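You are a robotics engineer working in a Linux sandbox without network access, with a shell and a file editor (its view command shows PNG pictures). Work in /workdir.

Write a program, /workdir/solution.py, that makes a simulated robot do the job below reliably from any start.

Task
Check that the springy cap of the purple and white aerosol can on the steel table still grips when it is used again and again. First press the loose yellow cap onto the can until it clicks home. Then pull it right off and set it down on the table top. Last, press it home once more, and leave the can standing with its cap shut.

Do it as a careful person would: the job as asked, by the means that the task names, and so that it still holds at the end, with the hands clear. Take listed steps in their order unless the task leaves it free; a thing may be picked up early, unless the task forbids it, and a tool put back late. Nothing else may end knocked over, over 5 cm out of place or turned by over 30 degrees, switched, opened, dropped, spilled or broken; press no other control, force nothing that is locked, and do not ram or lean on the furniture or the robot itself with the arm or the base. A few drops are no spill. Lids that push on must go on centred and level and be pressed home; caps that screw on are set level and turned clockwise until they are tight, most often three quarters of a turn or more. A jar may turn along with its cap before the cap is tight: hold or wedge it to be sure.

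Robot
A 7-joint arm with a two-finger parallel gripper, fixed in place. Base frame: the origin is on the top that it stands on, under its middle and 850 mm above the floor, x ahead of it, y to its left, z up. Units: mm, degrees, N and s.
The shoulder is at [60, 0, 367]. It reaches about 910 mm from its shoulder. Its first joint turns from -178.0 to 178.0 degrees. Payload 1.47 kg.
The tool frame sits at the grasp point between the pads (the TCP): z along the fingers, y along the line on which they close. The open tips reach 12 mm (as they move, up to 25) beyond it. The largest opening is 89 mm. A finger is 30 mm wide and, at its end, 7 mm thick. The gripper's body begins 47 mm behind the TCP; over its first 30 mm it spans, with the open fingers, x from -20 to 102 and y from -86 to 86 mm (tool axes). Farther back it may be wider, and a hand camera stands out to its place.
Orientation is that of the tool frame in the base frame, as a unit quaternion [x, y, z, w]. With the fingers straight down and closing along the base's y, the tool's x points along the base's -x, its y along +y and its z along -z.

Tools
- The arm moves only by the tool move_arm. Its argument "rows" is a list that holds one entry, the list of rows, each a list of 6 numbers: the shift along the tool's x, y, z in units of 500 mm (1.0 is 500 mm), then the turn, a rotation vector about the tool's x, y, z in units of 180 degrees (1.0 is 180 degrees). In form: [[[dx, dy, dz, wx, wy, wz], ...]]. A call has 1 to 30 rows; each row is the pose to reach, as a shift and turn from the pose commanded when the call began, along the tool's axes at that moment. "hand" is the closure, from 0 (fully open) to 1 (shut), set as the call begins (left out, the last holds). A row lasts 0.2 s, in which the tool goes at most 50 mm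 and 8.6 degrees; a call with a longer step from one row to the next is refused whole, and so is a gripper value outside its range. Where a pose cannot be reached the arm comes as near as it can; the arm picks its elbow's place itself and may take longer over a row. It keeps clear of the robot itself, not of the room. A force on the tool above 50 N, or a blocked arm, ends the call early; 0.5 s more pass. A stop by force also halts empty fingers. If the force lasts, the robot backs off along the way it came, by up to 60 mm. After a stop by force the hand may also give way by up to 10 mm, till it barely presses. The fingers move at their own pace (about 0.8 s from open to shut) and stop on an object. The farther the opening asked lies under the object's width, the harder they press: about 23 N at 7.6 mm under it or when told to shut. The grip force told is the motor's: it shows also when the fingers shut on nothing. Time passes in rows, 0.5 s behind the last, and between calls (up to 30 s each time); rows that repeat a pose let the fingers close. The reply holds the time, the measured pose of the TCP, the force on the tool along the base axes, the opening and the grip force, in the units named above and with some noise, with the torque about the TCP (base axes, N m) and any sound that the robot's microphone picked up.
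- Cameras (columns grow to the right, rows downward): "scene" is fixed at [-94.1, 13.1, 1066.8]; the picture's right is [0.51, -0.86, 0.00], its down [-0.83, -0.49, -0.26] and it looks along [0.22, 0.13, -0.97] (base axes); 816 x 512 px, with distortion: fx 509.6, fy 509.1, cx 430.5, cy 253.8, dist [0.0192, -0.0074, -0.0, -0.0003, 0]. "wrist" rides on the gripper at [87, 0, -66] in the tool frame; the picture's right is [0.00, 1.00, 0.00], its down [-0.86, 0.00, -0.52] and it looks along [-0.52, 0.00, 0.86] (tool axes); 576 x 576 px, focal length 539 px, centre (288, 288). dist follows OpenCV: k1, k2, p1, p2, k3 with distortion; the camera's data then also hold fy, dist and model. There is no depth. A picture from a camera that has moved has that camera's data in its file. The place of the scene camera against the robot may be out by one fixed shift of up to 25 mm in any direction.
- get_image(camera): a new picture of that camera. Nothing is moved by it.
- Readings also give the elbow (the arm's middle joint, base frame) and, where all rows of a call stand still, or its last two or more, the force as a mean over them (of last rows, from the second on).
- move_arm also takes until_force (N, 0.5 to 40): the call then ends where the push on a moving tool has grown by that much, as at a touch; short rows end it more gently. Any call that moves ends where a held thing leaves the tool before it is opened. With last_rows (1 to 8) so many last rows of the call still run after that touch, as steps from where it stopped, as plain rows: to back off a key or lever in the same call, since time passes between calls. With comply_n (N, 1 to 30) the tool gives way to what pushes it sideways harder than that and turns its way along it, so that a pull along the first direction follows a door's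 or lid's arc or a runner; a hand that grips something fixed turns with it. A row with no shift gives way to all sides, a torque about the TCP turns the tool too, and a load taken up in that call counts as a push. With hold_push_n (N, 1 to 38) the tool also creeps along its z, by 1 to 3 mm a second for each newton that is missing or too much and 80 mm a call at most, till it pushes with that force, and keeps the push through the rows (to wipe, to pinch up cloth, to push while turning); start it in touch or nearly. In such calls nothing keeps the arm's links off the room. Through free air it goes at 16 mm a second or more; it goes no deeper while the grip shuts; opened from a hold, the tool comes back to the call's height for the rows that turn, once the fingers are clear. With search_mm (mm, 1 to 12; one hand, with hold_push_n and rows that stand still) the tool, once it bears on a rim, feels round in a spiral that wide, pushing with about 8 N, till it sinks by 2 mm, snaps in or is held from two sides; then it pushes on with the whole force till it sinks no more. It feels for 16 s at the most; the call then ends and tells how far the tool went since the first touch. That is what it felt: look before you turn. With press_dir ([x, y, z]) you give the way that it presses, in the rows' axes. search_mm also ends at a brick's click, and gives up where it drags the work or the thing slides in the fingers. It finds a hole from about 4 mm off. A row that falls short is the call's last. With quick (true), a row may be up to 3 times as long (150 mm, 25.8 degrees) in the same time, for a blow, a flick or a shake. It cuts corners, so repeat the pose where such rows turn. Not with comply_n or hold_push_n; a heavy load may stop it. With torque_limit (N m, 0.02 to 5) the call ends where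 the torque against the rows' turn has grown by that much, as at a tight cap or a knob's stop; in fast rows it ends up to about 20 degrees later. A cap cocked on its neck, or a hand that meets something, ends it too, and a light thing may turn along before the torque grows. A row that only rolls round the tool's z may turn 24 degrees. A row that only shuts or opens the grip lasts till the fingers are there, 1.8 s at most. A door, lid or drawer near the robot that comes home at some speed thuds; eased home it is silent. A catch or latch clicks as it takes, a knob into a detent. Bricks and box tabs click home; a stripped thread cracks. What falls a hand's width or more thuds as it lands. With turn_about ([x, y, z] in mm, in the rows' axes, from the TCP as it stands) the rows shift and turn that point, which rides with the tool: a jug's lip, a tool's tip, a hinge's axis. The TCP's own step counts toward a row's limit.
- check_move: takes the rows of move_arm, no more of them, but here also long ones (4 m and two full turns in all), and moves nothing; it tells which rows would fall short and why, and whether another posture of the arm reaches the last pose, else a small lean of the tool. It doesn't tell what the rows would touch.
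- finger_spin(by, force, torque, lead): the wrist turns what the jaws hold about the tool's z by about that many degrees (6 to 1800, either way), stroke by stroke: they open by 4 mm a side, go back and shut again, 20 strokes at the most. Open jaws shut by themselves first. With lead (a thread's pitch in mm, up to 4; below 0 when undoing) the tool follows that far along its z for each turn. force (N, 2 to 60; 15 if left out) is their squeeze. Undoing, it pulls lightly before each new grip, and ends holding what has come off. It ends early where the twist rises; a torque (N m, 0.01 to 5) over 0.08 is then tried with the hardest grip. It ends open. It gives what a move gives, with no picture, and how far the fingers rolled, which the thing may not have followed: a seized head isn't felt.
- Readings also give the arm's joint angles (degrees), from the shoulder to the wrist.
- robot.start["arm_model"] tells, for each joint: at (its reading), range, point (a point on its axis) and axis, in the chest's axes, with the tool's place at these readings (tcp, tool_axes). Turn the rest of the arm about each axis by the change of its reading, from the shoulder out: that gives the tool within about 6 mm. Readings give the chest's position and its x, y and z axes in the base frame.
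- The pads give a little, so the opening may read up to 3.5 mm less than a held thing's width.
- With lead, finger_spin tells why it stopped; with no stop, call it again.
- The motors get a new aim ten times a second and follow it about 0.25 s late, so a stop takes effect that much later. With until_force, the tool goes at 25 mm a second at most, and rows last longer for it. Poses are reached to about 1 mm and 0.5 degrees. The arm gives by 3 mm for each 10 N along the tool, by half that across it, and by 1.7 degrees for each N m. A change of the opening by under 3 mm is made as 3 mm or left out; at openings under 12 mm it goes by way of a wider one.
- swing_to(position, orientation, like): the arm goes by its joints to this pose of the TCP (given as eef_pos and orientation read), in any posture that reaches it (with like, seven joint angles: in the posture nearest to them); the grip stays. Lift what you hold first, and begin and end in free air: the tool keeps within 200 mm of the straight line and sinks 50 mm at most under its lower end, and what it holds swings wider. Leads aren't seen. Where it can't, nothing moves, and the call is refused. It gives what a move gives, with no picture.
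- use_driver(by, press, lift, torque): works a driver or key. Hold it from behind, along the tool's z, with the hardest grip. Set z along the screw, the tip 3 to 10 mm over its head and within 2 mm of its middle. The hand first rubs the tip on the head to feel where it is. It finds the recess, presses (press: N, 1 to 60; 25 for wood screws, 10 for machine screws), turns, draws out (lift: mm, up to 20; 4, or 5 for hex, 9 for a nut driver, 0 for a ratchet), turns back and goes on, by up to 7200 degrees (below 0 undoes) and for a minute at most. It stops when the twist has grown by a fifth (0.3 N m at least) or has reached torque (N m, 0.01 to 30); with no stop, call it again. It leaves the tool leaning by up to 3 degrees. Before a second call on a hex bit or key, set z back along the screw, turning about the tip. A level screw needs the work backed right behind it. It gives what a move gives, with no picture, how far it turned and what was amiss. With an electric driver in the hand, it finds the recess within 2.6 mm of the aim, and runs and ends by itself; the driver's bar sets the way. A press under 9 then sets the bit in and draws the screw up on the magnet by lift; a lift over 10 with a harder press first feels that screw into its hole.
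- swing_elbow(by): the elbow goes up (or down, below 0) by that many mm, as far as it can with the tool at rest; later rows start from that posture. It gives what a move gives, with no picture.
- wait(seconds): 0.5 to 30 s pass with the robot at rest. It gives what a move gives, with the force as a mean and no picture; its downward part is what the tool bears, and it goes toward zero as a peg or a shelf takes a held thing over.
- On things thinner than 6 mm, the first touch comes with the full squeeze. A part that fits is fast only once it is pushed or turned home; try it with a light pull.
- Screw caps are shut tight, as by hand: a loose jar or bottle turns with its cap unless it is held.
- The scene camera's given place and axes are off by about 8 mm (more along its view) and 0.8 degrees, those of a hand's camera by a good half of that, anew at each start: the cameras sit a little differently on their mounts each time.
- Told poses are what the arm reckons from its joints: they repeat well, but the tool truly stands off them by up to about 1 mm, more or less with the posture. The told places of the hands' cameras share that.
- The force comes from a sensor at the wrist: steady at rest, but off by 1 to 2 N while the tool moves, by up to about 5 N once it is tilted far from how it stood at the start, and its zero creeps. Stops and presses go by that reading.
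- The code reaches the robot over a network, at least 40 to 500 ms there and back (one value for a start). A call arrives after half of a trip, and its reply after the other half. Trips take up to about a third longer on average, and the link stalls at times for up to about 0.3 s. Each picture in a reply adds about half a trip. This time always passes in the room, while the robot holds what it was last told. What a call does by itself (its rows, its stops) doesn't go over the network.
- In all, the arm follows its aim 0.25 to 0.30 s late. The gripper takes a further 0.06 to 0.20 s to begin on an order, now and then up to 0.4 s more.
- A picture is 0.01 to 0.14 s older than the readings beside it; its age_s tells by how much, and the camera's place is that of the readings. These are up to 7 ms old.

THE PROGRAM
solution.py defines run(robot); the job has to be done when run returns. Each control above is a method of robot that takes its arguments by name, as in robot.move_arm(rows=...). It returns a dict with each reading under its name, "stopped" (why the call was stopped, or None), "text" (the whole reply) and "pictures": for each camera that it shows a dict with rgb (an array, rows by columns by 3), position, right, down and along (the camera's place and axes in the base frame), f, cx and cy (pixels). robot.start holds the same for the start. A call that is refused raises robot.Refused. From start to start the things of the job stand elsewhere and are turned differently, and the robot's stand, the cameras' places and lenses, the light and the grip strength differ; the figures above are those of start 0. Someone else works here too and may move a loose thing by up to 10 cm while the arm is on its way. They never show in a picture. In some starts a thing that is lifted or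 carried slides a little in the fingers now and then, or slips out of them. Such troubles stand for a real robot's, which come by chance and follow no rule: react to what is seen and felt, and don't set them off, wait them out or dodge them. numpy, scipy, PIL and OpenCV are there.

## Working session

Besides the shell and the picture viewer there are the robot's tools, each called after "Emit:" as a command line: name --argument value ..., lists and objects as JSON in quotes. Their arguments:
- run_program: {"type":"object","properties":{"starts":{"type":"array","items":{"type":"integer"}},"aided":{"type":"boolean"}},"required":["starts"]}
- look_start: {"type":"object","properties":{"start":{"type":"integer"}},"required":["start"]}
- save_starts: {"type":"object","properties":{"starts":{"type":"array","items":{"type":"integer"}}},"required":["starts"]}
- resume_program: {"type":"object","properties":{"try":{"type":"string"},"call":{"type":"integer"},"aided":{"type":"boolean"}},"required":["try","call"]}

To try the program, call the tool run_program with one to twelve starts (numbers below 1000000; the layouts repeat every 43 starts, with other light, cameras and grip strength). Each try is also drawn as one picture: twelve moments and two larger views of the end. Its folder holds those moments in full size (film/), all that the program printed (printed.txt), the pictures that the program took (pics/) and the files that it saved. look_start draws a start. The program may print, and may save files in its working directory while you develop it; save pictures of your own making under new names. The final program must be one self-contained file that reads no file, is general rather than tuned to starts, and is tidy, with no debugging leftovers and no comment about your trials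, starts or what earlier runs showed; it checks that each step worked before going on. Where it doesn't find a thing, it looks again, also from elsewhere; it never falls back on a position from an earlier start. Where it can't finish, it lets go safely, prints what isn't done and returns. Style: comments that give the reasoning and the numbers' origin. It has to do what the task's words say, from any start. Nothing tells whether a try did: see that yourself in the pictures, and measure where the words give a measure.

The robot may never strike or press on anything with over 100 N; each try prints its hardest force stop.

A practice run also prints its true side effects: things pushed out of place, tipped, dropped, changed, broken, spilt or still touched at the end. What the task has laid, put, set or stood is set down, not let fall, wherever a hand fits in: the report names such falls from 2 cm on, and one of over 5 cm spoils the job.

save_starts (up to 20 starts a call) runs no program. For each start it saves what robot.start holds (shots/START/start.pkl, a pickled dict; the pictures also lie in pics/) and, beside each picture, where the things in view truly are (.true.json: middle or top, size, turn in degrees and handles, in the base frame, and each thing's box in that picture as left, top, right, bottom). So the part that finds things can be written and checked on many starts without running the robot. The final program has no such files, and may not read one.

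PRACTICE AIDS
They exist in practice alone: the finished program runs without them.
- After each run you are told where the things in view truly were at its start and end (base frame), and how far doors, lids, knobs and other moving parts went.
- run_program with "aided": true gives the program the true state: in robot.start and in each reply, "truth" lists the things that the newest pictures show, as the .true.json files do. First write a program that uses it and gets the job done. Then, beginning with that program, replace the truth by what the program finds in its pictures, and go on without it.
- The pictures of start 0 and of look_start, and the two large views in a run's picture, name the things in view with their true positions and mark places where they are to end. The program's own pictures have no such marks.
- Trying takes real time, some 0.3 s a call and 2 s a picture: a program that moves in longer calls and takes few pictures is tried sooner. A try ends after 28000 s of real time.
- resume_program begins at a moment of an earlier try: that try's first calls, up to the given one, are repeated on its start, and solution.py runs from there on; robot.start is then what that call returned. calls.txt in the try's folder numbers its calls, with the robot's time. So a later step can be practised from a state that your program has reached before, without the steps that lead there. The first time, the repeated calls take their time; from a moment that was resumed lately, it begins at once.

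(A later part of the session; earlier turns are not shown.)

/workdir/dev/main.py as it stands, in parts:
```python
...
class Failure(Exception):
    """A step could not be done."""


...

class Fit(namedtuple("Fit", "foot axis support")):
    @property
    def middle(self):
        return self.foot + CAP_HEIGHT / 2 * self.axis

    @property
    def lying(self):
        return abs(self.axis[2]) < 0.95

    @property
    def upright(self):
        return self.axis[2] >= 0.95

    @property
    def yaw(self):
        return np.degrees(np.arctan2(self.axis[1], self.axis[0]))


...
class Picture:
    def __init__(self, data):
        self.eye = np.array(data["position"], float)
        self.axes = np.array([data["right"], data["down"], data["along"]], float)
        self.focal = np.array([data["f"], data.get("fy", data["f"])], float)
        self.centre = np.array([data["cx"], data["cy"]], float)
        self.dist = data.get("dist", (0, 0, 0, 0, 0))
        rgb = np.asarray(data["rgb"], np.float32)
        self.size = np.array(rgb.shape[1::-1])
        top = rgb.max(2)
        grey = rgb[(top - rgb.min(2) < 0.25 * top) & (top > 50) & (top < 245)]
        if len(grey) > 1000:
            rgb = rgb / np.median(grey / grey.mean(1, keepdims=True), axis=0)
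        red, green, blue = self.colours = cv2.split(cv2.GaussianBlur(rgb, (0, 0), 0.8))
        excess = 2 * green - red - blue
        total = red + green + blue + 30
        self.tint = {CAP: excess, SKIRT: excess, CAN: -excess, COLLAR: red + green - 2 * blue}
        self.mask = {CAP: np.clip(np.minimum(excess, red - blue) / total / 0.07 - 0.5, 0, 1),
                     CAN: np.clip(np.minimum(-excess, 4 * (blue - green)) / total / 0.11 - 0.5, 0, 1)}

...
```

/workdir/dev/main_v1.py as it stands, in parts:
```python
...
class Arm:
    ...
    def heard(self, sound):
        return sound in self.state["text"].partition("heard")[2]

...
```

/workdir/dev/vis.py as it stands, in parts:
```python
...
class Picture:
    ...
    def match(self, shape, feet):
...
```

```bash
cd /workdir/dev; cp main.py main_v6e.py; cat > part1.py <<'E'
"""Press the cap onto the aerosol can, pull it off, set it down, and press it home again.

The cap holds a little more than the can weighs, so a plain pull only lifts the can, and there is
no second hand to hold it. The can is therefore carried by its cap to the edge of the robot's
mounting plate and rests lightly against that edge while the cap is pulled: friction holds it back.
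At the end the can is put back in its place.

Can and cap are found by colour and measured by fitting their outlines to the hand camera's
pictures. Every step is checked by sight, sound or force, and is repeated if it did not work.

Units are mm, degrees and N, in the base frame. An "azimuth" is an angle about the arm's first
axis. The hand's "yaw" is the way its camera stands out, and its "bearing" is yaw minus azimuth:
0 with the camera outward.
"""
from collections import namedtuple
from contextlib import suppress

import cv2
import numpy as np
from scipy.ndimage import map_coordinates
from scipy.optimize import least_squares
from scipy.spatial.transform import Rotation

UP = np.array([0.0, 0.0, 1.0])
UPRIGHT = np.eye(3)

# The can and its cap, as measured with the cameras and the wrist's force sensor.
RADIUS = 33.0               # of both
CAP_HEIGHT = 60.0
CAN_HEIGHT = 230.0          # up to the tip of the nozzle
SEAT = 200.0                # height of the cap's rim when it is shut
LABEL = (10.0, 152.0)       # the purple part of the can; the white collar follows up to 194
CAN_WEIGHT = 5.0
PRESS = 17.0                # the cap clicks home at about 12 N

# The robot. Its mounting plate is a slab that overhangs the table; these are its measured corners.
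FIRST_AXIS = np.array([60.0, 0.0])
PLATE_LOW = np.array([-150.0, -129.0])
PLATE_HIGH = np.array([137.0, 212.0])
PLATE_UNDER = 68.0
PLATE_TOP = 100.0

# How far the hand leans toward its camera's side.
LEAN = 12.0                 # as a rule: the camera then sees the can's body past a held cap
STEEP = 32.0                # within 150 mm of the first axis, where the wrist has to stay farther out
TIPPED = -35.0              # turns a cap taken at LEAN by 47 degrees, to its balance on an edge: atan(33 / 30)

# Heights of the TCP.
GRIP = 33.0                 # over the cap's rim: the tips, up to 25 mm lower, stay clear of table and can
HOVER = 140.0               # over a loose cap, which is then in full view
PASS = 270.0                # the tips pass over the bare can
OVER_CAP = SEAT + 95        # the tips pass over the shut cap
OVER_CAN = SEAT + 105       # a held cap passes 40 mm over the nozzle
TRAVEL = 320.0              # the same for a cap that has slid far down in the fingers

# Openings of the gripper. The thin cap gives, so these lie well under its 66 mm.
OPEN = 89.0
LIGHT = 59.0                # about 7 N: carries the loose cap and leaves it nearly round
FIRM = 55.0                 # the full squeeze, once the can backs the cap's wall


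class Failure(Exception):
    """A step could not be done."""


# ---------------------------------------------------------------------------------------- geometry

def wrap(angle):
    return (angle + 180) % 360 - 180


def heading(angle):
    return np.array([np.cos(np.radians(angle)), np.sin(np.radians(angle))])


def polar(place):
    """Azimuth and radius of a place."""
    x, y = place[:2] - FIRST_AXIS
    return np.degrees(np.arctan2(y, x)), np.hypot(x, y)


def distance(a, b):
    """Distance as seen from above."""
    return np.linalg.norm(a[..., :2] - b[..., :2], axis=-1)


def at(place, height):
    return np.array([place[0], place[1], height])


def polyline(corners, count):
    return np.concatenate([np.linspace(a, b, count) for a, b in zip(corners, corners[1:])])


def grid_around(point, spread, step):
    steps = [np.arange(-half, half + 1, step) for half in spread]
    return point + np.stack(np.meshgrid(*steps), -1).reshape(-1, 3)


def hand_axes(yaw, lean=LEAN):
    """Orientation of the hand with its fingers down."""
    return Rotation.from_euler("ZXY", [yaw, 180, -lean], degrees=True)


def pose_at(azimuth, radius, height, bearing):
    return at(FIRST_AXIS + radius * heading(azimuth), height), hand_axes(azimuth + bearing)


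def plate_gap(places):
    """Distance to the mounting plate as seen from above; negative inside its outline."""
    beyond = np.maximum(PLATE_LOW - places[..., :2], places[..., :2] - PLATE_HIGH)
    return np.linalg.norm(np.maximum(beyond, 0), axis=-1) + np.minimum(beyond.max(-1), 0)


def clear_of_plate(place, margin=RADIUS + 18):
    """The nearest place that far from the plate; by default a cap and a finger beside it fit in."""
    away = plate_gap(place[:2] + 0.1 * np.eye(2)) - plate_gap(place[:2] - 0.1 * np.eye(2))
    return place[:2] + max(0, margin - plate_gap(place)) * away / np.linalg.norm(away)


# ---------------------------------------------------------------------------------------- planning

# Points on the hand in tool axes, after the gripper's given sizes: the front of its body, the open
# fingertips, and the side of the wrist (45 mm in radius) that faces away from the camera.
HAND = np.concatenate([
    polyline([(-20, -86, -47), (20, -86, -47), (102, -45, -47), (102, 45, -47),
              (20, 86, -47), (-20, 86, -47), (-20, -86, -47), (102, 0, -47)], 12),
    *(polyline([(-15, y, 15), (15, y, 15)], 3) for y in (-55, 55)),
    *(polyline([(x, y, -300), (x, y, -90)], 12) for x, y in 45 * heading(np.arange(90, 271, 45)).T)])


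def ring_pose(azimuth, bearing):
    """A travelling pose. The table is cramped, so hand and camera keep within 320 mm of the first axis."""
    return pose_at(azimuth, 215 - 35 * heading(bearing)[0], TRAVEL, bearing)


def bearing_cost(tcp, bearing, can=None, lean=LEAN):
    """How awkward this bearing is at this place. The weights rank the risks: a knock counts most."""
    axes = hand_axes(polar(tcp)[0] + bearing, lean)
    hand = axes.apply(HAND) + tcp
    gap = np.maximum(plate_gap(hand), hand[:, 2] - PLATE_TOP).min()
    if can is not None and distance(can, tcp) > RADIUS:
        to_can = np.maximum(distance(hand, can) - RADIUS, hand[:, 2] - CAN_HEIGHT).min()
        if to_can < 0:
            return np.inf
        gap = min(gap, to_can)
    # The elbow folds only so far: the wrist, 247 mm behind the TCP in the arm's model, has to stay
    # 201 mm from the first axis, and 246 mm when the hand is down at the table.
    cramped = (246 if tcp[2] < 150 else 201) - polar(tcp + axes.apply([0, 0, -247]))[1]
    overreach = distance(hand, FIRST_AXIS).max() - 320
    return (40 * max(0, 3 - gap) + 8 * max(0, 25 - gap) + 3 * max(0, cramped) + max(0, overreach)
            + 0.15 * abs(bearing))


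def shunned(bearing, failed):
    """Extra cost near bearings that did not work, enough to outweigh any mild awkwardness."""
    return sum(300 for other in failed if abs(wrap(bearing - other)) < 35)


def best_bearings(cost, limit=180):
    """Up to four clearly different bearings that are not much worse than the best one, which leads."""
    costs = {bearing: cost(bearing) for bearing in range(-limit, limit + 1, 5)}
    ranked = []
    for bearing in sorted(costs, key=costs.get):
        if costs[bearing] < min(costs.values()) + 120 and all(abs(bearing - other) >= 20 for other in ranked):
            ranked.append(bearing)
    return ranked[:4]


def resting_places(cap, can):
    """Places to set the cap down: on the arc from where it stood to the can, as both are on the table.

    A radius of 190 mm or more is within easy reach.
    """
    azimuth, radius = polar(cap)
    return [clear_of_plate(FIRST_AXIS + max(radius, 190) * heading(each))
            for each in np.linspace(azimuth, polar(can)[0], 6)]


def route_between(corners, first, last):
    """Stations (place, bearing) about 25 mm apart. The hand turns late, once it is well drawn in."""
    lengths = np.cumsum(np.r_[0, distance(corners[1:], corners[:-1]) + 0.01])
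    count = int(max(lengths[-1] / 25, abs(last - first) / 8)) + 2
    return [(np.array([np.interp(t * lengths[-1], lengths, part) for part in corners.T]),
             first + (last - first) * t * t) for t in np.linspace(0, 1, count)]


def routes_to_plate(can, first, rests):
    """Routes for the can to 7 mm before an edge of the plate, best first, each with that edge's normal.

    The can comes straight in to a radius of 240 mm before it goes round, away from the things at
    the wall. At the edge a pad has to face the plate: pushed the other way, the can would swing
    between the pads.
    """
    azimuth, radius = polar(can)
    via = FIRST_AXIS + min(radius, 240) * heading(azimuth)
    options = []
    for side, along in ((0, 1), (90, 0), (-90, 0)):
        normal = heading(side)
        for slide in np.linspace(PLATE_LOW[along] + 12, PLATE_HIGH[along] - 12, 20):
            spot = np.clip(1000 * normal, PLATE_LOW, PLATE_HIGH) + (RADIUS + 7) * normal
            spot[along] = slide
            grazing = RADIUS + 5 - plate_gap(np.linspace(via, spot, 30)[3:]).min()
            cramped = 155 - polar(spot)[1]
            # The hand needs 110 mm between the can and a resting place, preferably the cap's own.
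            crowding = min(6 * rank + max(0, 110 - distance(spot, rest)) for rank, rest in enumerate(rests))
            cost = distance(via, spot) + 20 * max(0, grazing) + 20 * max(0, cramped) + 5 * crowding
            for turn in (-105, -90, -75, 75, 90, 105):
                last = wrap(side + turn - polar(spot)[0])
                awkward = bearing_cost(at(spot, SEAT + GRIP), last) + 0.2 * abs(last - first) + abs(abs(turn) - 90)
                options.append((cost + awkward, spot, last, normal))
    for _, spot, last, normal in sorted(options, key=lambda option: option[0])[:60]:
        yield route_between(np.array([can, via, spot]), first, last), normal


# ------------------------------------------------------------------------------------------ seeing

class Shape(namedtuple("Shape", "name radius low high solid")):
    """A solid cylinder, or just a band round one, between two heights over its foot."""

    def outline(self, eye, count, frame):
        """Its outline from `eye`, as four runs of points: bottom, one side, top, the other side.

        Places count from the foot, and the rows of `frame` are the shape's axes. An end shows its
        near arc, or its far arc where the eye looks onto the end face of a solid.
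        """
        eye = eye @ np.linalg.inv(frame)
        facing = np.arctan2(eye[..., 1], eye[..., 0])[..., None]
        away = np.maximum(np.hypot(eye[..., 0], eye[..., 1]), self.radius + 1)
        half = np.arccos(self.radius / away)[..., None]
        t = (np.arange(count) + 0.5) / count
        bottom = 2 * t * (half - np.pi * (self.solid & (eye[..., 2:] < self.low))) - half
        top = 2 * t * (np.pi * (self.solid & (eye[..., 2:] > self.high)) - half) + half
        turn = facing[..., None] + np.stack([bottom, half + 0 * t, top, 0 * t - half], -2)
        z = self.low + (self.high - self.low) * np.stack([0 * t, t, 0 * t + 1, 1 - t])
        return np.stack([self.radius * np.cos(turn), self.radius * np.sin(turn), z + 0 * turn], -1) @ frame


CAN = Shape("can", RADIUS, *LABEL, False)
COLLAR = Shape("collar", RADIUS, LABEL[1], 194.0, False)
CAP = Shape("cap", RADIUS - 0.3, 0.0, CAP_HEIGHT, True)             # its rounded edges look a trifle smaller
SKIRT = Shape("skirt", CAP.radius, 0.0, CAP_HEIGHT - 1.5, False)    # the wall of a cap whose top is in the hand


class Fit(namedtuple("Fit", "foot axis support")):
    """Where a shape is, and what share of each run of its outline the picture bears out."""

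    @property
    def middle(self):
        return self.foot + CAP_HEIGHT / 2 * self.axis

    @property
    def lying(self):
        return abs(self.axis[2]) < 0.95     # over 18 degrees off the vertical

    @property
    def upright(self):
        return self.axis[2] >= 0.95

    @property
    def yaw(self):
        return np.degrees(np.arctan2(self.axis[1], self.axis[0]))


class Picture:
    """One camera picture, and the means to find the can and the cap in it."""

    def __init__(self, data):
        self.eye = np.array(data["position"], float)
        self.axes = np.array([data["right"], data["down"], data["along"]], float)
        self.focal = np.array([data["f"], data.get("fy", data["f"])], float)
        self.centre = np.array([data["cx"], data["cy"]], float)
        self.dist = data.get("dist", (0, 0, 0, 0, 0))
        rgb = np.asarray(data["rgb"], np.float32)
        self.size = np.array(rgb.shape[1::-1])
        # Steel, walls and robot are grey, so the well-lit pale pixels give the colour cast away.
        top = rgb.max(2)
        grey = rgb[(top - rgb.min(2) < 0.25 * top) & (top > 50) & (top < 245)]
        if len(grey) > 1000:
            rgb = rgb / np.median(grey / grey.mean(1, keepdims=True), axis=0)
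        red, green, blue = self.colours = cv2.split(cv2.GaussianBlur(rgb, (0, 0), 0.8))
        # The excess of green is positive for yellow, negative for purple, and nil for grey and wood.
        excess = 2 * green - red - blue
        self.tint = {CAP: excess, SKIRT: excess, CAN: -excess, COLLAR: red + green - 2 * blue}
        # As a share of the brightness it holds in shade too (the 30 tames the grain in the dark).
        # The masks are half on at 7 % and 11 %; the second terms rule out green and red.
        total = red + green + blue + 30
        self.mask = {CAP: np.clip(np.minimum(excess, red - blue) / total / 0.07 - 0.5, 0, 1),
                     CAN: np.clip(np.minimum(-excess, 4 * (blue - green)) / total / 0.11 - 0.5, 0, 1)}

    def pixels(self, points):
        seen = (points - self.eye) @ self.axes.T
        xy = np.clip(seen[..., :2] / np.maximum(seen[..., 2:], 1), -1.5, 1.5)   # the lens model folds back beyond
        r2 = (xy ** 2).sum(-1, keepdims=True)
        k1, k2, _, _, k3 = self.dist
        return xy * (1 + r2 * (k1 + r2 * (k2 + r2 * k3))) * self.focal + self.centre

    def inside(self, pixels):
        return ((pixels > 1) & (pixels < self.size - 2)).all(-1)

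    def behind_plate(self, points):
        """Which points the overhanging plate hides; their edges are not to be expected."""
        sight = points - self.eye
        shares = [np.clip((level - self.eye[2]) / np.minimum(sight[..., 2:], -1), 0, 1)
                  for level in (PLATE_UNDER, PLATE_TOP)]
        crossing = np.any([plate_gap(self.eye + share * sight) < 0 for share in shares], 0)
        return crossing & (points[..., 2] < PLATE_UNDER)

    @staticmethod
    def sample(image, pixels):
        flat = map_coordinates(image, [pixels[..., 1].ravel(), pixels[..., 0].ravel()], order=1)
        return flat.reshape(pixels.shape[:-1])

    def contour(self, points):
        """An outline's pixels, its outward normals, and the scale there in pixels per mm."""
        pixels = self.pixels(points)
        along = np.gradient(pixels, axis=-2)
        normals = along[..., ::-1] * [-1, 1] / (np.linalg.norm(along, axis=-1, keepdims=True) + 1e-9)
        scale = self.focal[0] / np.linalg.norm(points - self.eye, axis=-1, keepdims=True)
        return pixels, normals, scale

    def best_match(self, shape, feet, frame=UPRIGHT):
        """The foot whose outline best has the colour inside and none outside, and its score up to 1."""
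        points = shape.outline(self.eye - feet, 10, frame) + feet[:, None, None]
        pixels, normals, scale = self.contour(points)
        inner, middle, outer = (pixels + normals * scale * mm for mm in (-4, -1.5, 4))
        mask = self.mask[shape]
        gain = np.maximum(self.sample(mask, inner), self.sample(mask, middle)) - self.sample(mask, outer)
        # The steel mirrors a thing below its foot, so the bottom run counts least and the top most.
        # Dividing by 24 at least, of 40 in all, keeps an outline that is barely in view from winning.
        in_view = self.inside(inner) & self.inside(outer) & ~self.behind_plate(points)
        weight = in_view * np.array([[0.5], [1], [1.5], [1]])
        scores = (gain * weight).sum((1, 2)) / np.maximum(weight.sum((1, 2)), 24)
        return feet[scores.argmax()], scores.max()

    def search(self, shape):
        """The best match anywhere near the robot. A cap may also be on the plate or partly under it."""
        feet = grid_around(at(FIRST_AXIS, 0), (520, 520, 0), 4.0)
        feet = feet[distance(feet, FIRST_AXIS) < 520]
        gap = plate_gap(feet)
        feet = np.r_[feet[gap > -20], feet[gap < 0] + PLATE_TOP * UP] if shape is CAP else feet[gap > 0]
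        # Only places whose axis touches the colour are worth scoring.
        near = cv2.dilate(np.uint8(self.mask[shape] > 0.5), np.ones((15, 15)))
        axis = np.outer(np.linspace(shape.low, shape.high, 6), UP)
        feet = feet[self.sample(near, self.pixels(feet[:, None] + axis)).any(1)]
        return self.best_match(shape, feet) if len(feet) else (None, 0.0)

    def edges(self, shape, points, reach, close):
        """Edge pixels within `reach` mm across an outline, its normals, and which edges are real."""
        pixels, normals, scale = self.contour(points)
        offsets = np.maximum(reach * scale, 3) * np.linspace(-1, 1, 41)
        probes = pixels[..., None, :] + normals[..., None, :] * offsets[..., None]

        def slope(image):
            return np.gradient(self.sample(image, probes), axis=-1) / np.gradient(offsets, axis=-1)

        # The tint tells the right edge from others, but it fades toward a cylinder's sides. Once
        # the outline is close, the sides therefore go by the change of all three colours.
        strength = -slope(self.tint[shape])
        if close:
            strength[1::2] = np.linalg.norm([slope(colour)[1::2] for colour in self.colours], axis=0)
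        # The centroid of the peak's crest places the edge to a fraction of a pixel.
        peak = strength.max(-1, keepdims=True)
        best = np.take_along_axis(offsets, strength.argmax(-1)[..., None], -1)
        crest = np.maximum(strength - 0.6 * peak, 0) * (abs(offsets - best) < 2.5) + 1e-9
        found = pixels + normals * (crest * offsets).sum(-1, keepdims=True) / crest.sum(-1, keepdims=True)
        # A real edge about halves the tint and stands out of the grain: by 20 levels, or by 10 for
        # a cap that may lie in the plate's shade, or by 10 levels a pixel at the sides.
        inner, outer = (self.sample(self.tint[shape], found + normals * px) for px in (-3, 3))
        good = (inner > (10 if shape is CAP else 20)) & (outer < 0.55 * inner)
        if close:
            good[1::2] = peak[1::2, :, 0] > 10
        return found, normals, good & self.inside(probes).all(-1) & ~self.behind_plate(points)

    def fit(self, shape, foot, doubts, frame=UPRIGHT):
        """Refine a guess on the picture's edges, in ever narrower passes; None with too few edges.

        `doubts` says how far the guess may be out in height (mm) and in its two tilts (degrees).
        For a thing on the table these are the camera's own errors, about 4 mm and half a degree.
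        """
        pose = np.array([*foot, 0.0, 0.0])
        guess, doubt = pose.copy(), np.array([30, 30, *doubts])

        def tilt(values):
            return Rotation.from_rotvec(values[3:] @ frame[:2], degrees=True)

        def misses(values):
            points = tilt(values).apply(own[good]) + values[:3]
            return ((self.pixels(points) - found[good]) * normals[good]).sum(1)

        def misfit(values):     # Cauchy's loss, so that print, glints and fingers do not pull
            off = misses(values) / (0.5 * reach)
            return np.r_[np.sign(off) * np.sqrt(np.log1p(off ** 2)) * 0.25 * reach, (values - guess) / doubt]

        for reach in (8, 5, 3, 1.5, 1):
            turn, runs = tilt(pose), []
            for part in (CAN, COLLAR) if shape is CAN else (shape,):
                own = part.outline(turn.inv().apply(self.eye - pose[:3]), 30, frame)
                runs.append((own, *self.edges(part, own @ turn.as_matrix().T + pose[:3], reach, reach < 8)))
            own, found, normals, good = map(np.concatenate, zip(*runs))
            if good.sum() < 20:
                return None
            pose = least_squares(misfit, pose, max_nfev=30).x
        # An edge within about a pixel bears a point out; a hidden point speaks neither for nor against.
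        hits = good.copy()
        hits[good] = abs(misses(pose)) < 1.2
        hidden = self.behind_plate(own @ tilt(pose).as_matrix().T + pose[:3])
        return Fit(pose[:3], tilt(pose).apply(frame[2]), (hits + 0.4 * hidden).mean(1))

    def standing_can(self, guess=None):
        """The can, if it is seen standing on the table."""
        foot, score = self.search(CAN)
        feet = [] if guess is None else [at(guess, 0)]
        if score > 0.15:
            # Its mirror image blurs the distance, so the fit also begins one capture range to each side.
            away = at(foot - self.eye, 0) / max(distance(foot, self.eye), 1)
            feet += [foot + shift * away for shift in (0, 16, -16)]
        fits = [self.fit(CAN, each, (4, 0.5, 0.5)) for each in feet]
        best = max((fit for fit in fits if fit and abs(fit.foot[2]) < 22),
                   key=lambda fit: fit.support.sum(), default=None)
        # The label's top edge fixes the height, so it has to show, and so has a third of all 8 runs.
        return best if best and best.support[2] > 0.3 and best.support.sum() > 2.8 else None

    def cap_near(self, rim, spread, part=CAP, frame=UPRIGHT, doubts=(20, 4, 4)):
        """A cap off the table, with the middle of its rim within `spread` of `rim`."""
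        foot, score = self.best_match(CAP, grid_around(rim, spread, 3.0), frame)
        return self.fit(part, foot, doubts, frame) if score > 0.3 else None

    def cap_on(self, can):
        """The cap, if it is on this can, shut or not, with over half of its outline to be seen."""
        seat = can.foot + SEAT * can.axis
        cap = self.cap_near(seat, (6, 6, 12))
        return cap if cap and cap.support.sum() > 2.2 and np.linalg.norm(cap.foot - seat) < 20 else None

    def tipped_caps(self, foot, tilt):
        """Fits of a cap near `foot` that lies on its side (tilt 90) or leans on something."""
        middle = foot + heading(tilt) @ [CAP_HEIGHT / 2, RADIUS] * UP
        lying, matches = tilt == 90, []
        for yaw in np.linspace(0, 180 if lying else 360, 12, endpoint=False):
            frame = Rotation.from_euler("yz", [tilt, yaw], degrees=True).as_matrix().T
            feet = grid_around(middle - CAP_HEIGHT / 2 * frame[2], (40, 40, 0), 4.0)
            matches.append((*self.best_match(CAP, feet, frame), frame))
        fits = [self.fit(CAP, guess, (4, 20, 0.5 if lying else 20), frame)
                for guess, _, frame in sorted(matches, key=lambda match: -match[1])[:2]]
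        # A leaning cap has one more freedom, so it takes more than half of the outline to prove it.
        return [fit for fit in fits
                if fit and fit.support.sum() > (2 if lying else 2.6) and abs(fit.middle[2] - middle[2]) < 22]

    def loose_cap(self):
        """The loose cap: standing, which is preferred in doubt, or else lying or leaning after a fall."""
        foot, score = self.search(CAP)
        if score < 0.2:
            return None
        fit = self.fit(CAP, foot, (4, 0.5, 0.5))
        standing = [fit] if fit and fit.support[2] > 0.5 and abs(fit.foot[2] - foot[2]) < 22 else []
        fits = standing + self.tipped_caps(foot, 90) or self.tipped_caps(foot, 40)
        return max(fits, key=lambda fit: fit.support.sum() + 0.5 * (not fit.lying), default=None)

    def by_its_ends(self, cap):
        """The fit with its axis from the open end to the closed one.

        The closed end is evenly lit; inside the open end it is darker by far than on the rim.
        """
        toward = cap.axis * np.sign(cap.axis @ (self.eye - cap.middle))
        rays = heading(np.arange(0, 360, 15)).T @ np.linalg.svd(toward[None])[2][1:]
        radii = np.array([20, 23, 26, 29.5, 30.5, 31.5, 32.5])[:, None, None]     # three inside, four on the rim
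        pixels = self.pixels(cap.middle + CAP_HEIGHT / 2 * toward + radii * rays)
        light = self.sample(self.colours[1], pixels)[:, self.inside(pixels).all(0)]
        hollow = light.size and np.median(light[:3].mean(0) / light[3:].max(0)) < 0.75
        axis = -toward if hollow else toward
        return Fit(cap.middle - CAP_HEIGHT / 2 * axis, axis, cap.support)


E
cat > part2.py <<'E'
# ------------------------------------------------------------------------------------------ moving

class Arm:
    """Moves in base coordinates, and keeps track of what is held and what has been heard.

    A mast stands behind the robot, and the elbow meets it with the first joint near -44 degrees.
    The arm thus works on one side of it or the other: "right" is with that joint under -92.
    """

    def __init__(self, robot):
        self.robot = robot
        self.state = robot.start
        self.model = robot.start["arm_model"]
        self.chest = np.array(robot.start["chest position"], float)
        self.opening = OPEN
        self.holding = False
        self.sounds = ""

    @property
    def position(self):
        return np.array(self.state["eef_pos"], float)

    @property
    def axes(self):
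        return Rotation.from_quat(self.state["orientation"])

    @property
    def joints(self):
        return self.state["joint angles"]

    @property
    def force(self):
        return np.array(self.state.get("mean force", self.state["force"]), float)

    @property
    def yaw(self):
        x, y, _ = self.axes.apply([0, 1, 0])
        return np.degrees(np.arctan2(x, -y))

    @property
    def bearing(self):
        """Near half a turn, the last joint, which turns against the bearing, tells its sign."""
        bearing = wrap(self.yaw - polar(self.position)[0])
        if abs(bearing) > 120 and bearing * self.joints[6] > 0:
            bearing -= 360 * np.sign(bearing)
        return bearing

    @property
    def faces_right(self):
        return self.joints[0] < -44

    @property
    def cap_shut(self):
        """The cap snaps as it goes home and pops as it comes off; the later sound counts."""
        return self.sounds.rfind("snap") > self.sounds.rfind("pop")

    def listen(self, reply):
        self.sounds += reply.get("text", "").partition("heard")[2].partition("\n")[0]
        return reply

    def look(self, camera="wrist"):
        return Picture(self.listen(self.robot.get_image(camera=camera))["pictures"][camera])

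    def command(self, control, **arguments):
        """Run a control and return why it stopped. A grip gone slack closes by 4 mm to feel for the cap."""
        self.state = self.listen(control(**arguments))
        stopped = self.state["stopped"] or ""
        if self.holding and self.state["grasp_force"] < 1:
            self.grip(max(self.opening - 4, 45))
        return stopped

    def closure(self, opening):
        """The `hand` argument for this opening, which is noted as the one asked."""
        self.opening = opening
        return 1 - opening / OPEN

    def grip(self, opening):
        """Four still rows give the fingers their 0.8 s. Never quite shut, they press only on a thing."""
        self.holding = False
        self.command(self.robot.move_arm, rows=[[[0] * 6] * 4], hand=self.closure(opening))
        self.holding = opening < OPEN and self.state["grasp_force"] > 1

    def rows(self, poses):
        """Poses as the robot's rows, in units of 500 mm and 180 degrees."""
        back, rows = self.axes.inv(), [[0] * 6]
        for place, axes in poses:
            turn = (back * axes).as_rotvec() / np.pi
            if np.linalg.norm(turn - rows[-1][3:]) > 1.2:       # past half a turn the vector flips: undo that
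                turn *= 1 - 2 / np.linalg.norm(turn)
            rows.append(np.r_[back.apply(place - self.position) / 500, turn].tolist())
        return [rows[1:]]

    def miss(self, pose):
        """How far the hand is from a pose; a degree counts 2 mm, as it does for the camera."""
        return np.linalg.norm(pose[0] - self.position) + 2 * np.degrees((pose[1].inv() * self.axes).magnitude())

    def follow(self, poses, step=40.0, settle=0, **options):
        """Go through the poses in straight lines, and tell whether the last one was reached.

        Rows stay under the limits of 50 mm and 8.6 degrees. `settle` repeats the last row, which
        brings the arm to rest and makes the force reading a mean.
        """
        path, (here, facing) = [], (self.position, self.axes)
        for place, axes in poses:
            turn = (facing.inv() * axes).as_rotvec(degrees=True)
            count = int(max(np.linalg.norm(place - here) / step, np.linalg.norm(turn) / 7.5)) + 1
            path += [(here + t * (place - here), facing * Rotation.from_rotvec(t * turn, degrees=True))
                     for t in np.arange(1, count + 1) / count]
            here, facing = place, axes
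        hitches = 0
        while path:
            part, path = path[:24], path[24:]
            rows = self.rows(part + part[-1:] * (0 if path else settle))
            stopped = self.command(self.robot.move_arm, rows=rows, **options)
            options.pop("hand", None)
            # Two stops are no reason to give up: the elbow came too near the robot's own body, or
            # the cap was reported lost but is still in the fingers.
            if hitches < 4 and ("robot's body" in stopped or "left the tool" in stopped and self.holding):
                hitches += 1
                if "robot's body" in stopped:
                    self.command(self.robot.swing_elbow, by=-15)
                path = part[np.argmin([self.miss(pose) for pose in part]):] + path
            elif stopped or self.miss(part[-1]) > 12:
                return False
        return True

    def move(self, position, axes=None, **options):
        return self.follow([(position, self.axes if axes is None else axes)], **options)

    def reaches(self, poses):
        return "fall short" not in self.listen(self.robot.check_move(rows=self.rows(poses)))["text"]

    def posture(self, pose, guess, first_range):
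        """Joint angles for a pose by the arm's model, with the upper arm twisted as little as may be."""
        model = self.model
        joints = list(zip(model["at"], np.array(model["point"]), np.array(model["axis"])))

        def misfit(angles):
            tcp, axes = np.array(model["tcp"]), Rotation.from_matrix(np.transpose(model["tool_axes"]))
            for angle, (rest, point, axis) in zip(angles[::-1], joints[::-1]):
                turn = Rotation.from_rotvec(axis * (angle - rest), degrees=True)
                tcp, axes = turn.apply(tcp - point) + point, turn * axes
            askew = (axes.inv() * pose[1]).as_rotvec(degrees=True)
            return np.r_[tcp + self.chest - pose[0], 3 * askew, 0.05 * angles[2]]

        # 20 degrees short of each limit leave room for the rows that follow; the elbow can spare only 10.
        low, high = np.transpose(model["range"]) + [[20], [-20]]
        low[0], high[0] = first_range
        high[3] += 10
        found = least_squares(misfit, np.clip(guess, low + 1, high - 1), bounds=(low, high), xtol=1e-4)
        return found.x if np.linalg.norm(found.fun) < 15 else None

    def swing(self, pose, bearing, right):
        """Go to a pose by the joints, on one side of the mast, and farther from it if that is refused."""
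        folded = [polar(pose[0])[0], -40, 0, 130, 0, 100, -bearing]     # elbow up and behind, fingers down
        for margin in (0, 10, 20):
            like = self.posture(pose, folded, (-155, -92 - margin) if right else (-8 + margin, 155))
            if like is None:
                break
            with suppress(self.robot.Refused):
                for _ in range(3):
                    stopped = self.command(self.robot.swing_to, position=pose[0].tolist(),
                                           orientation=pose[1].as_quat().tolist(), like=like.tolist())
                    if not ("left the tool" in stopped and self.holding):
                        break
                return not stopped and self.miss(pose) < 12
        return False

    def back_off(self):
        """A hand far out with its camera outward retreats 60 mm, lest the camera sweep along a wall."""
        if abs(self.bearing) < 80 and polar(self.position)[1] > 350:
            self.move(self.position - at(60 * heading(self.yaw), 0), step=15)

    def draw_in(self):
        """Rise to travelling height and come in to the ring, where the hand can swing freely."""
        poses = [(at(self.position, max(self.position[2], TRAVEL)), self.axes)]
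        ring = ring_pose(polar(self.position)[0], self.bearing)
        if polar(self.position)[1] > polar(ring[0])[1] + 25:
            poses.append(ring)
        if self.miss(poses[-1]) > 10:
            self.follow(poses)

    def swing_round(self, azimuth, bearing, right):
        """Go to this pose on the ring. Fails also where the cap is lost on the way."""
        held = self.holding
        self.draw_in()
        if self.joints[1] > 0:
            # The elbow has come up from the table the other way round the shoulder. No swing leads
            # out of that posture, but rows work in it.
            now = polar(self.position)[0], self.bearing
            ring = [ring_pose(*each) for each in np.linspace(now, (azimuth, bearing), 10)]
            return self.reaches(ring) and self.follow(ring)
        if right != self.faces_right:
            # With the hand high and close in, the upper arm is upright enough to pass the mast, and
            # the whole arm stays within 230 mm of the first axis.
            for side, height in ((not right, 480), (not right, 695), (right, 695), (right, 480)):
                if not self.swing(pose_at(-102 if side else 0, 125, height, 0), 0, side):
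                    return False
        return self.holding == held and self.swing(ring_pose(azimuth, bearing), bearing, right)

    def sides(self, azimuth):
        """The sides of the mast from which the twisted arm reaches this azimuth, the present one first."""
        return [right for right in (self.faces_right, not self.faces_right)
                if (azimuth < -48 if right else azimuth > -112)]

    def go_over(self, tcp, hover, bearings, lean=LEAN, offset=0):
        """Hover over `tcp` with the first of the bearings at which the arm can also get down to it.

        The hand stops `offset` mm to its camera's side. Fails also where the cap is lost on the way.
        """
        held, azimuth = self.holding, polar(tcp)[0]
        choices = [(side, bearing) for side in self.sides(azimuth) for bearing in bearings]
        if bearings and distance(self.position, tcp) < 60 and abs(bearings[0] - self.bearing) < 25:
            choices.insert(0, (None, bearings[0]))      # nearly there: no swing is needed
        for side, bearing in choices:
            if side is None or self.swing_round(azimuth, bearing, side):
                yaw = azimuth + bearing
                height = max(hover, self.position[2] if side is None else TRAVEL)
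                over = at(tcp[:2] + offset * heading(yaw), height)
                way = [(at(self.position, height), self.axes), (over, hand_axes(yaw))]
                # The lean comes on the way down, or at once where the offset makes room for it.
                down = [(over + t * (tcp - over), hand_axes(yaw, LEAN + min(t + offset / 45, 1) * (lean - LEAN)))
                        for t in (1 / 3, 2 / 3, 1)]
                if self.reaches(way + down) and self.follow(way + [(at(over, hover), hand_axes(yaw))]):
                    return True
            if self.holding != held:
                break
        return False


E
```

```text
(no output)
```

```bash
cd /workdir/dev; ls; grep -n "6 \* cap.axis\|rise =" main_v*.py | cut -c1-170; grep -c '#' main_v*.py
```

```text
brief.py
data.py
dbg.py
e1.py
e2.py
e3.py
e4.py
e5.py
ed.py
flip.py
kin.py
lib.py
m.jpg
m2.jpg
main.py
main_v1.py
main_v2.py
main_v3.py
main_v4.py
main_v5.py
main_v6a.py
main_v6b.py
main_v6c.py
main_v6d.py
main_v6e.py
mk.sh
mont.py
ov.py
p.py
part1.py
part2.py
plate.py
pre.py
r.jpg
rect.py
room.py
see.sh
sheet.py
sheet0.jpg
sheet1.jpg
sheet2.jpg
sheet3.jpg
t1.py
t10.py
t11.py
t12.py
t13.py
t14.py
t15.py
t16.py
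t17.py
t18.py
t19.py
t2.py
t20.py
t21.py
t22.py
t23.py
t3.py
t4.py
t5.py
t6.py
t7.py
t8.py
t9.py
unwrap.py
vis.py
x1.py
x2.py
x3.py
x4.py
x5.py
x6.py
x7.py
main_v5.py:627:            rise = 0 if cap.upright else 6 if abs(cap.axis[2]) < 0.3 and not by_ends else 18
main_v5.py:628:            tcp = at(cap.middle - 6 * cap.axis * (not by_ends), floor + GRIP + rise)
main_v6a.py:642:            rise = 0 if cap.upright else 6 if abs(cap.axis[2]) < 0.3 and not by_ends else 18
main_v6a.py:643:            tcp = at(clear_of_plate(cap.middle - 6 * cap.axis * (not by_ends), 26), floor + GRIP + rise)
main_v6b.py:655:            rise = 0 if cap.upright else 6 if abs(cap.axis[2]) < 0.3 and not by_ends else 18
main_v6b.py:656:            middle = cap.middle - 6 * cap.axis * (not by_ends)
main_v6c.py:661:            rise = 0 if cap.upright else 6 if abs(cap.axis[2]) < 0.3 and not by_ends else 18
main_v6c.py:662:            middle = cap.middle - 6 * cap.axis * (not by_ends)
main_v6d.py:665:            rise = 0 if cap.upright else 6 if abs(cap.axis[2]) < 0.3 and not by_ends else 18
main_v6d.py:666:            middle = cap.middle - 6 * cap.axis * (not by_ends)
main_v6e.py:669:            rise = 0 if cap.upright else 6 if abs(cap.axis[2]) < 0.3 and not by_ends else 18
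main_v6e.py:670:            middle = cap.middle - 6 * cap.axis * (not by_ends)
main_v1.py:8
main_v2.py:8
main_v3.py:8
main_v4.py:8
main_v5.py:8
main_v6a.py:8
main_v6b.py:8
main_v6c.py:8
main_v6d.py:8
main_v6e.py:8
```

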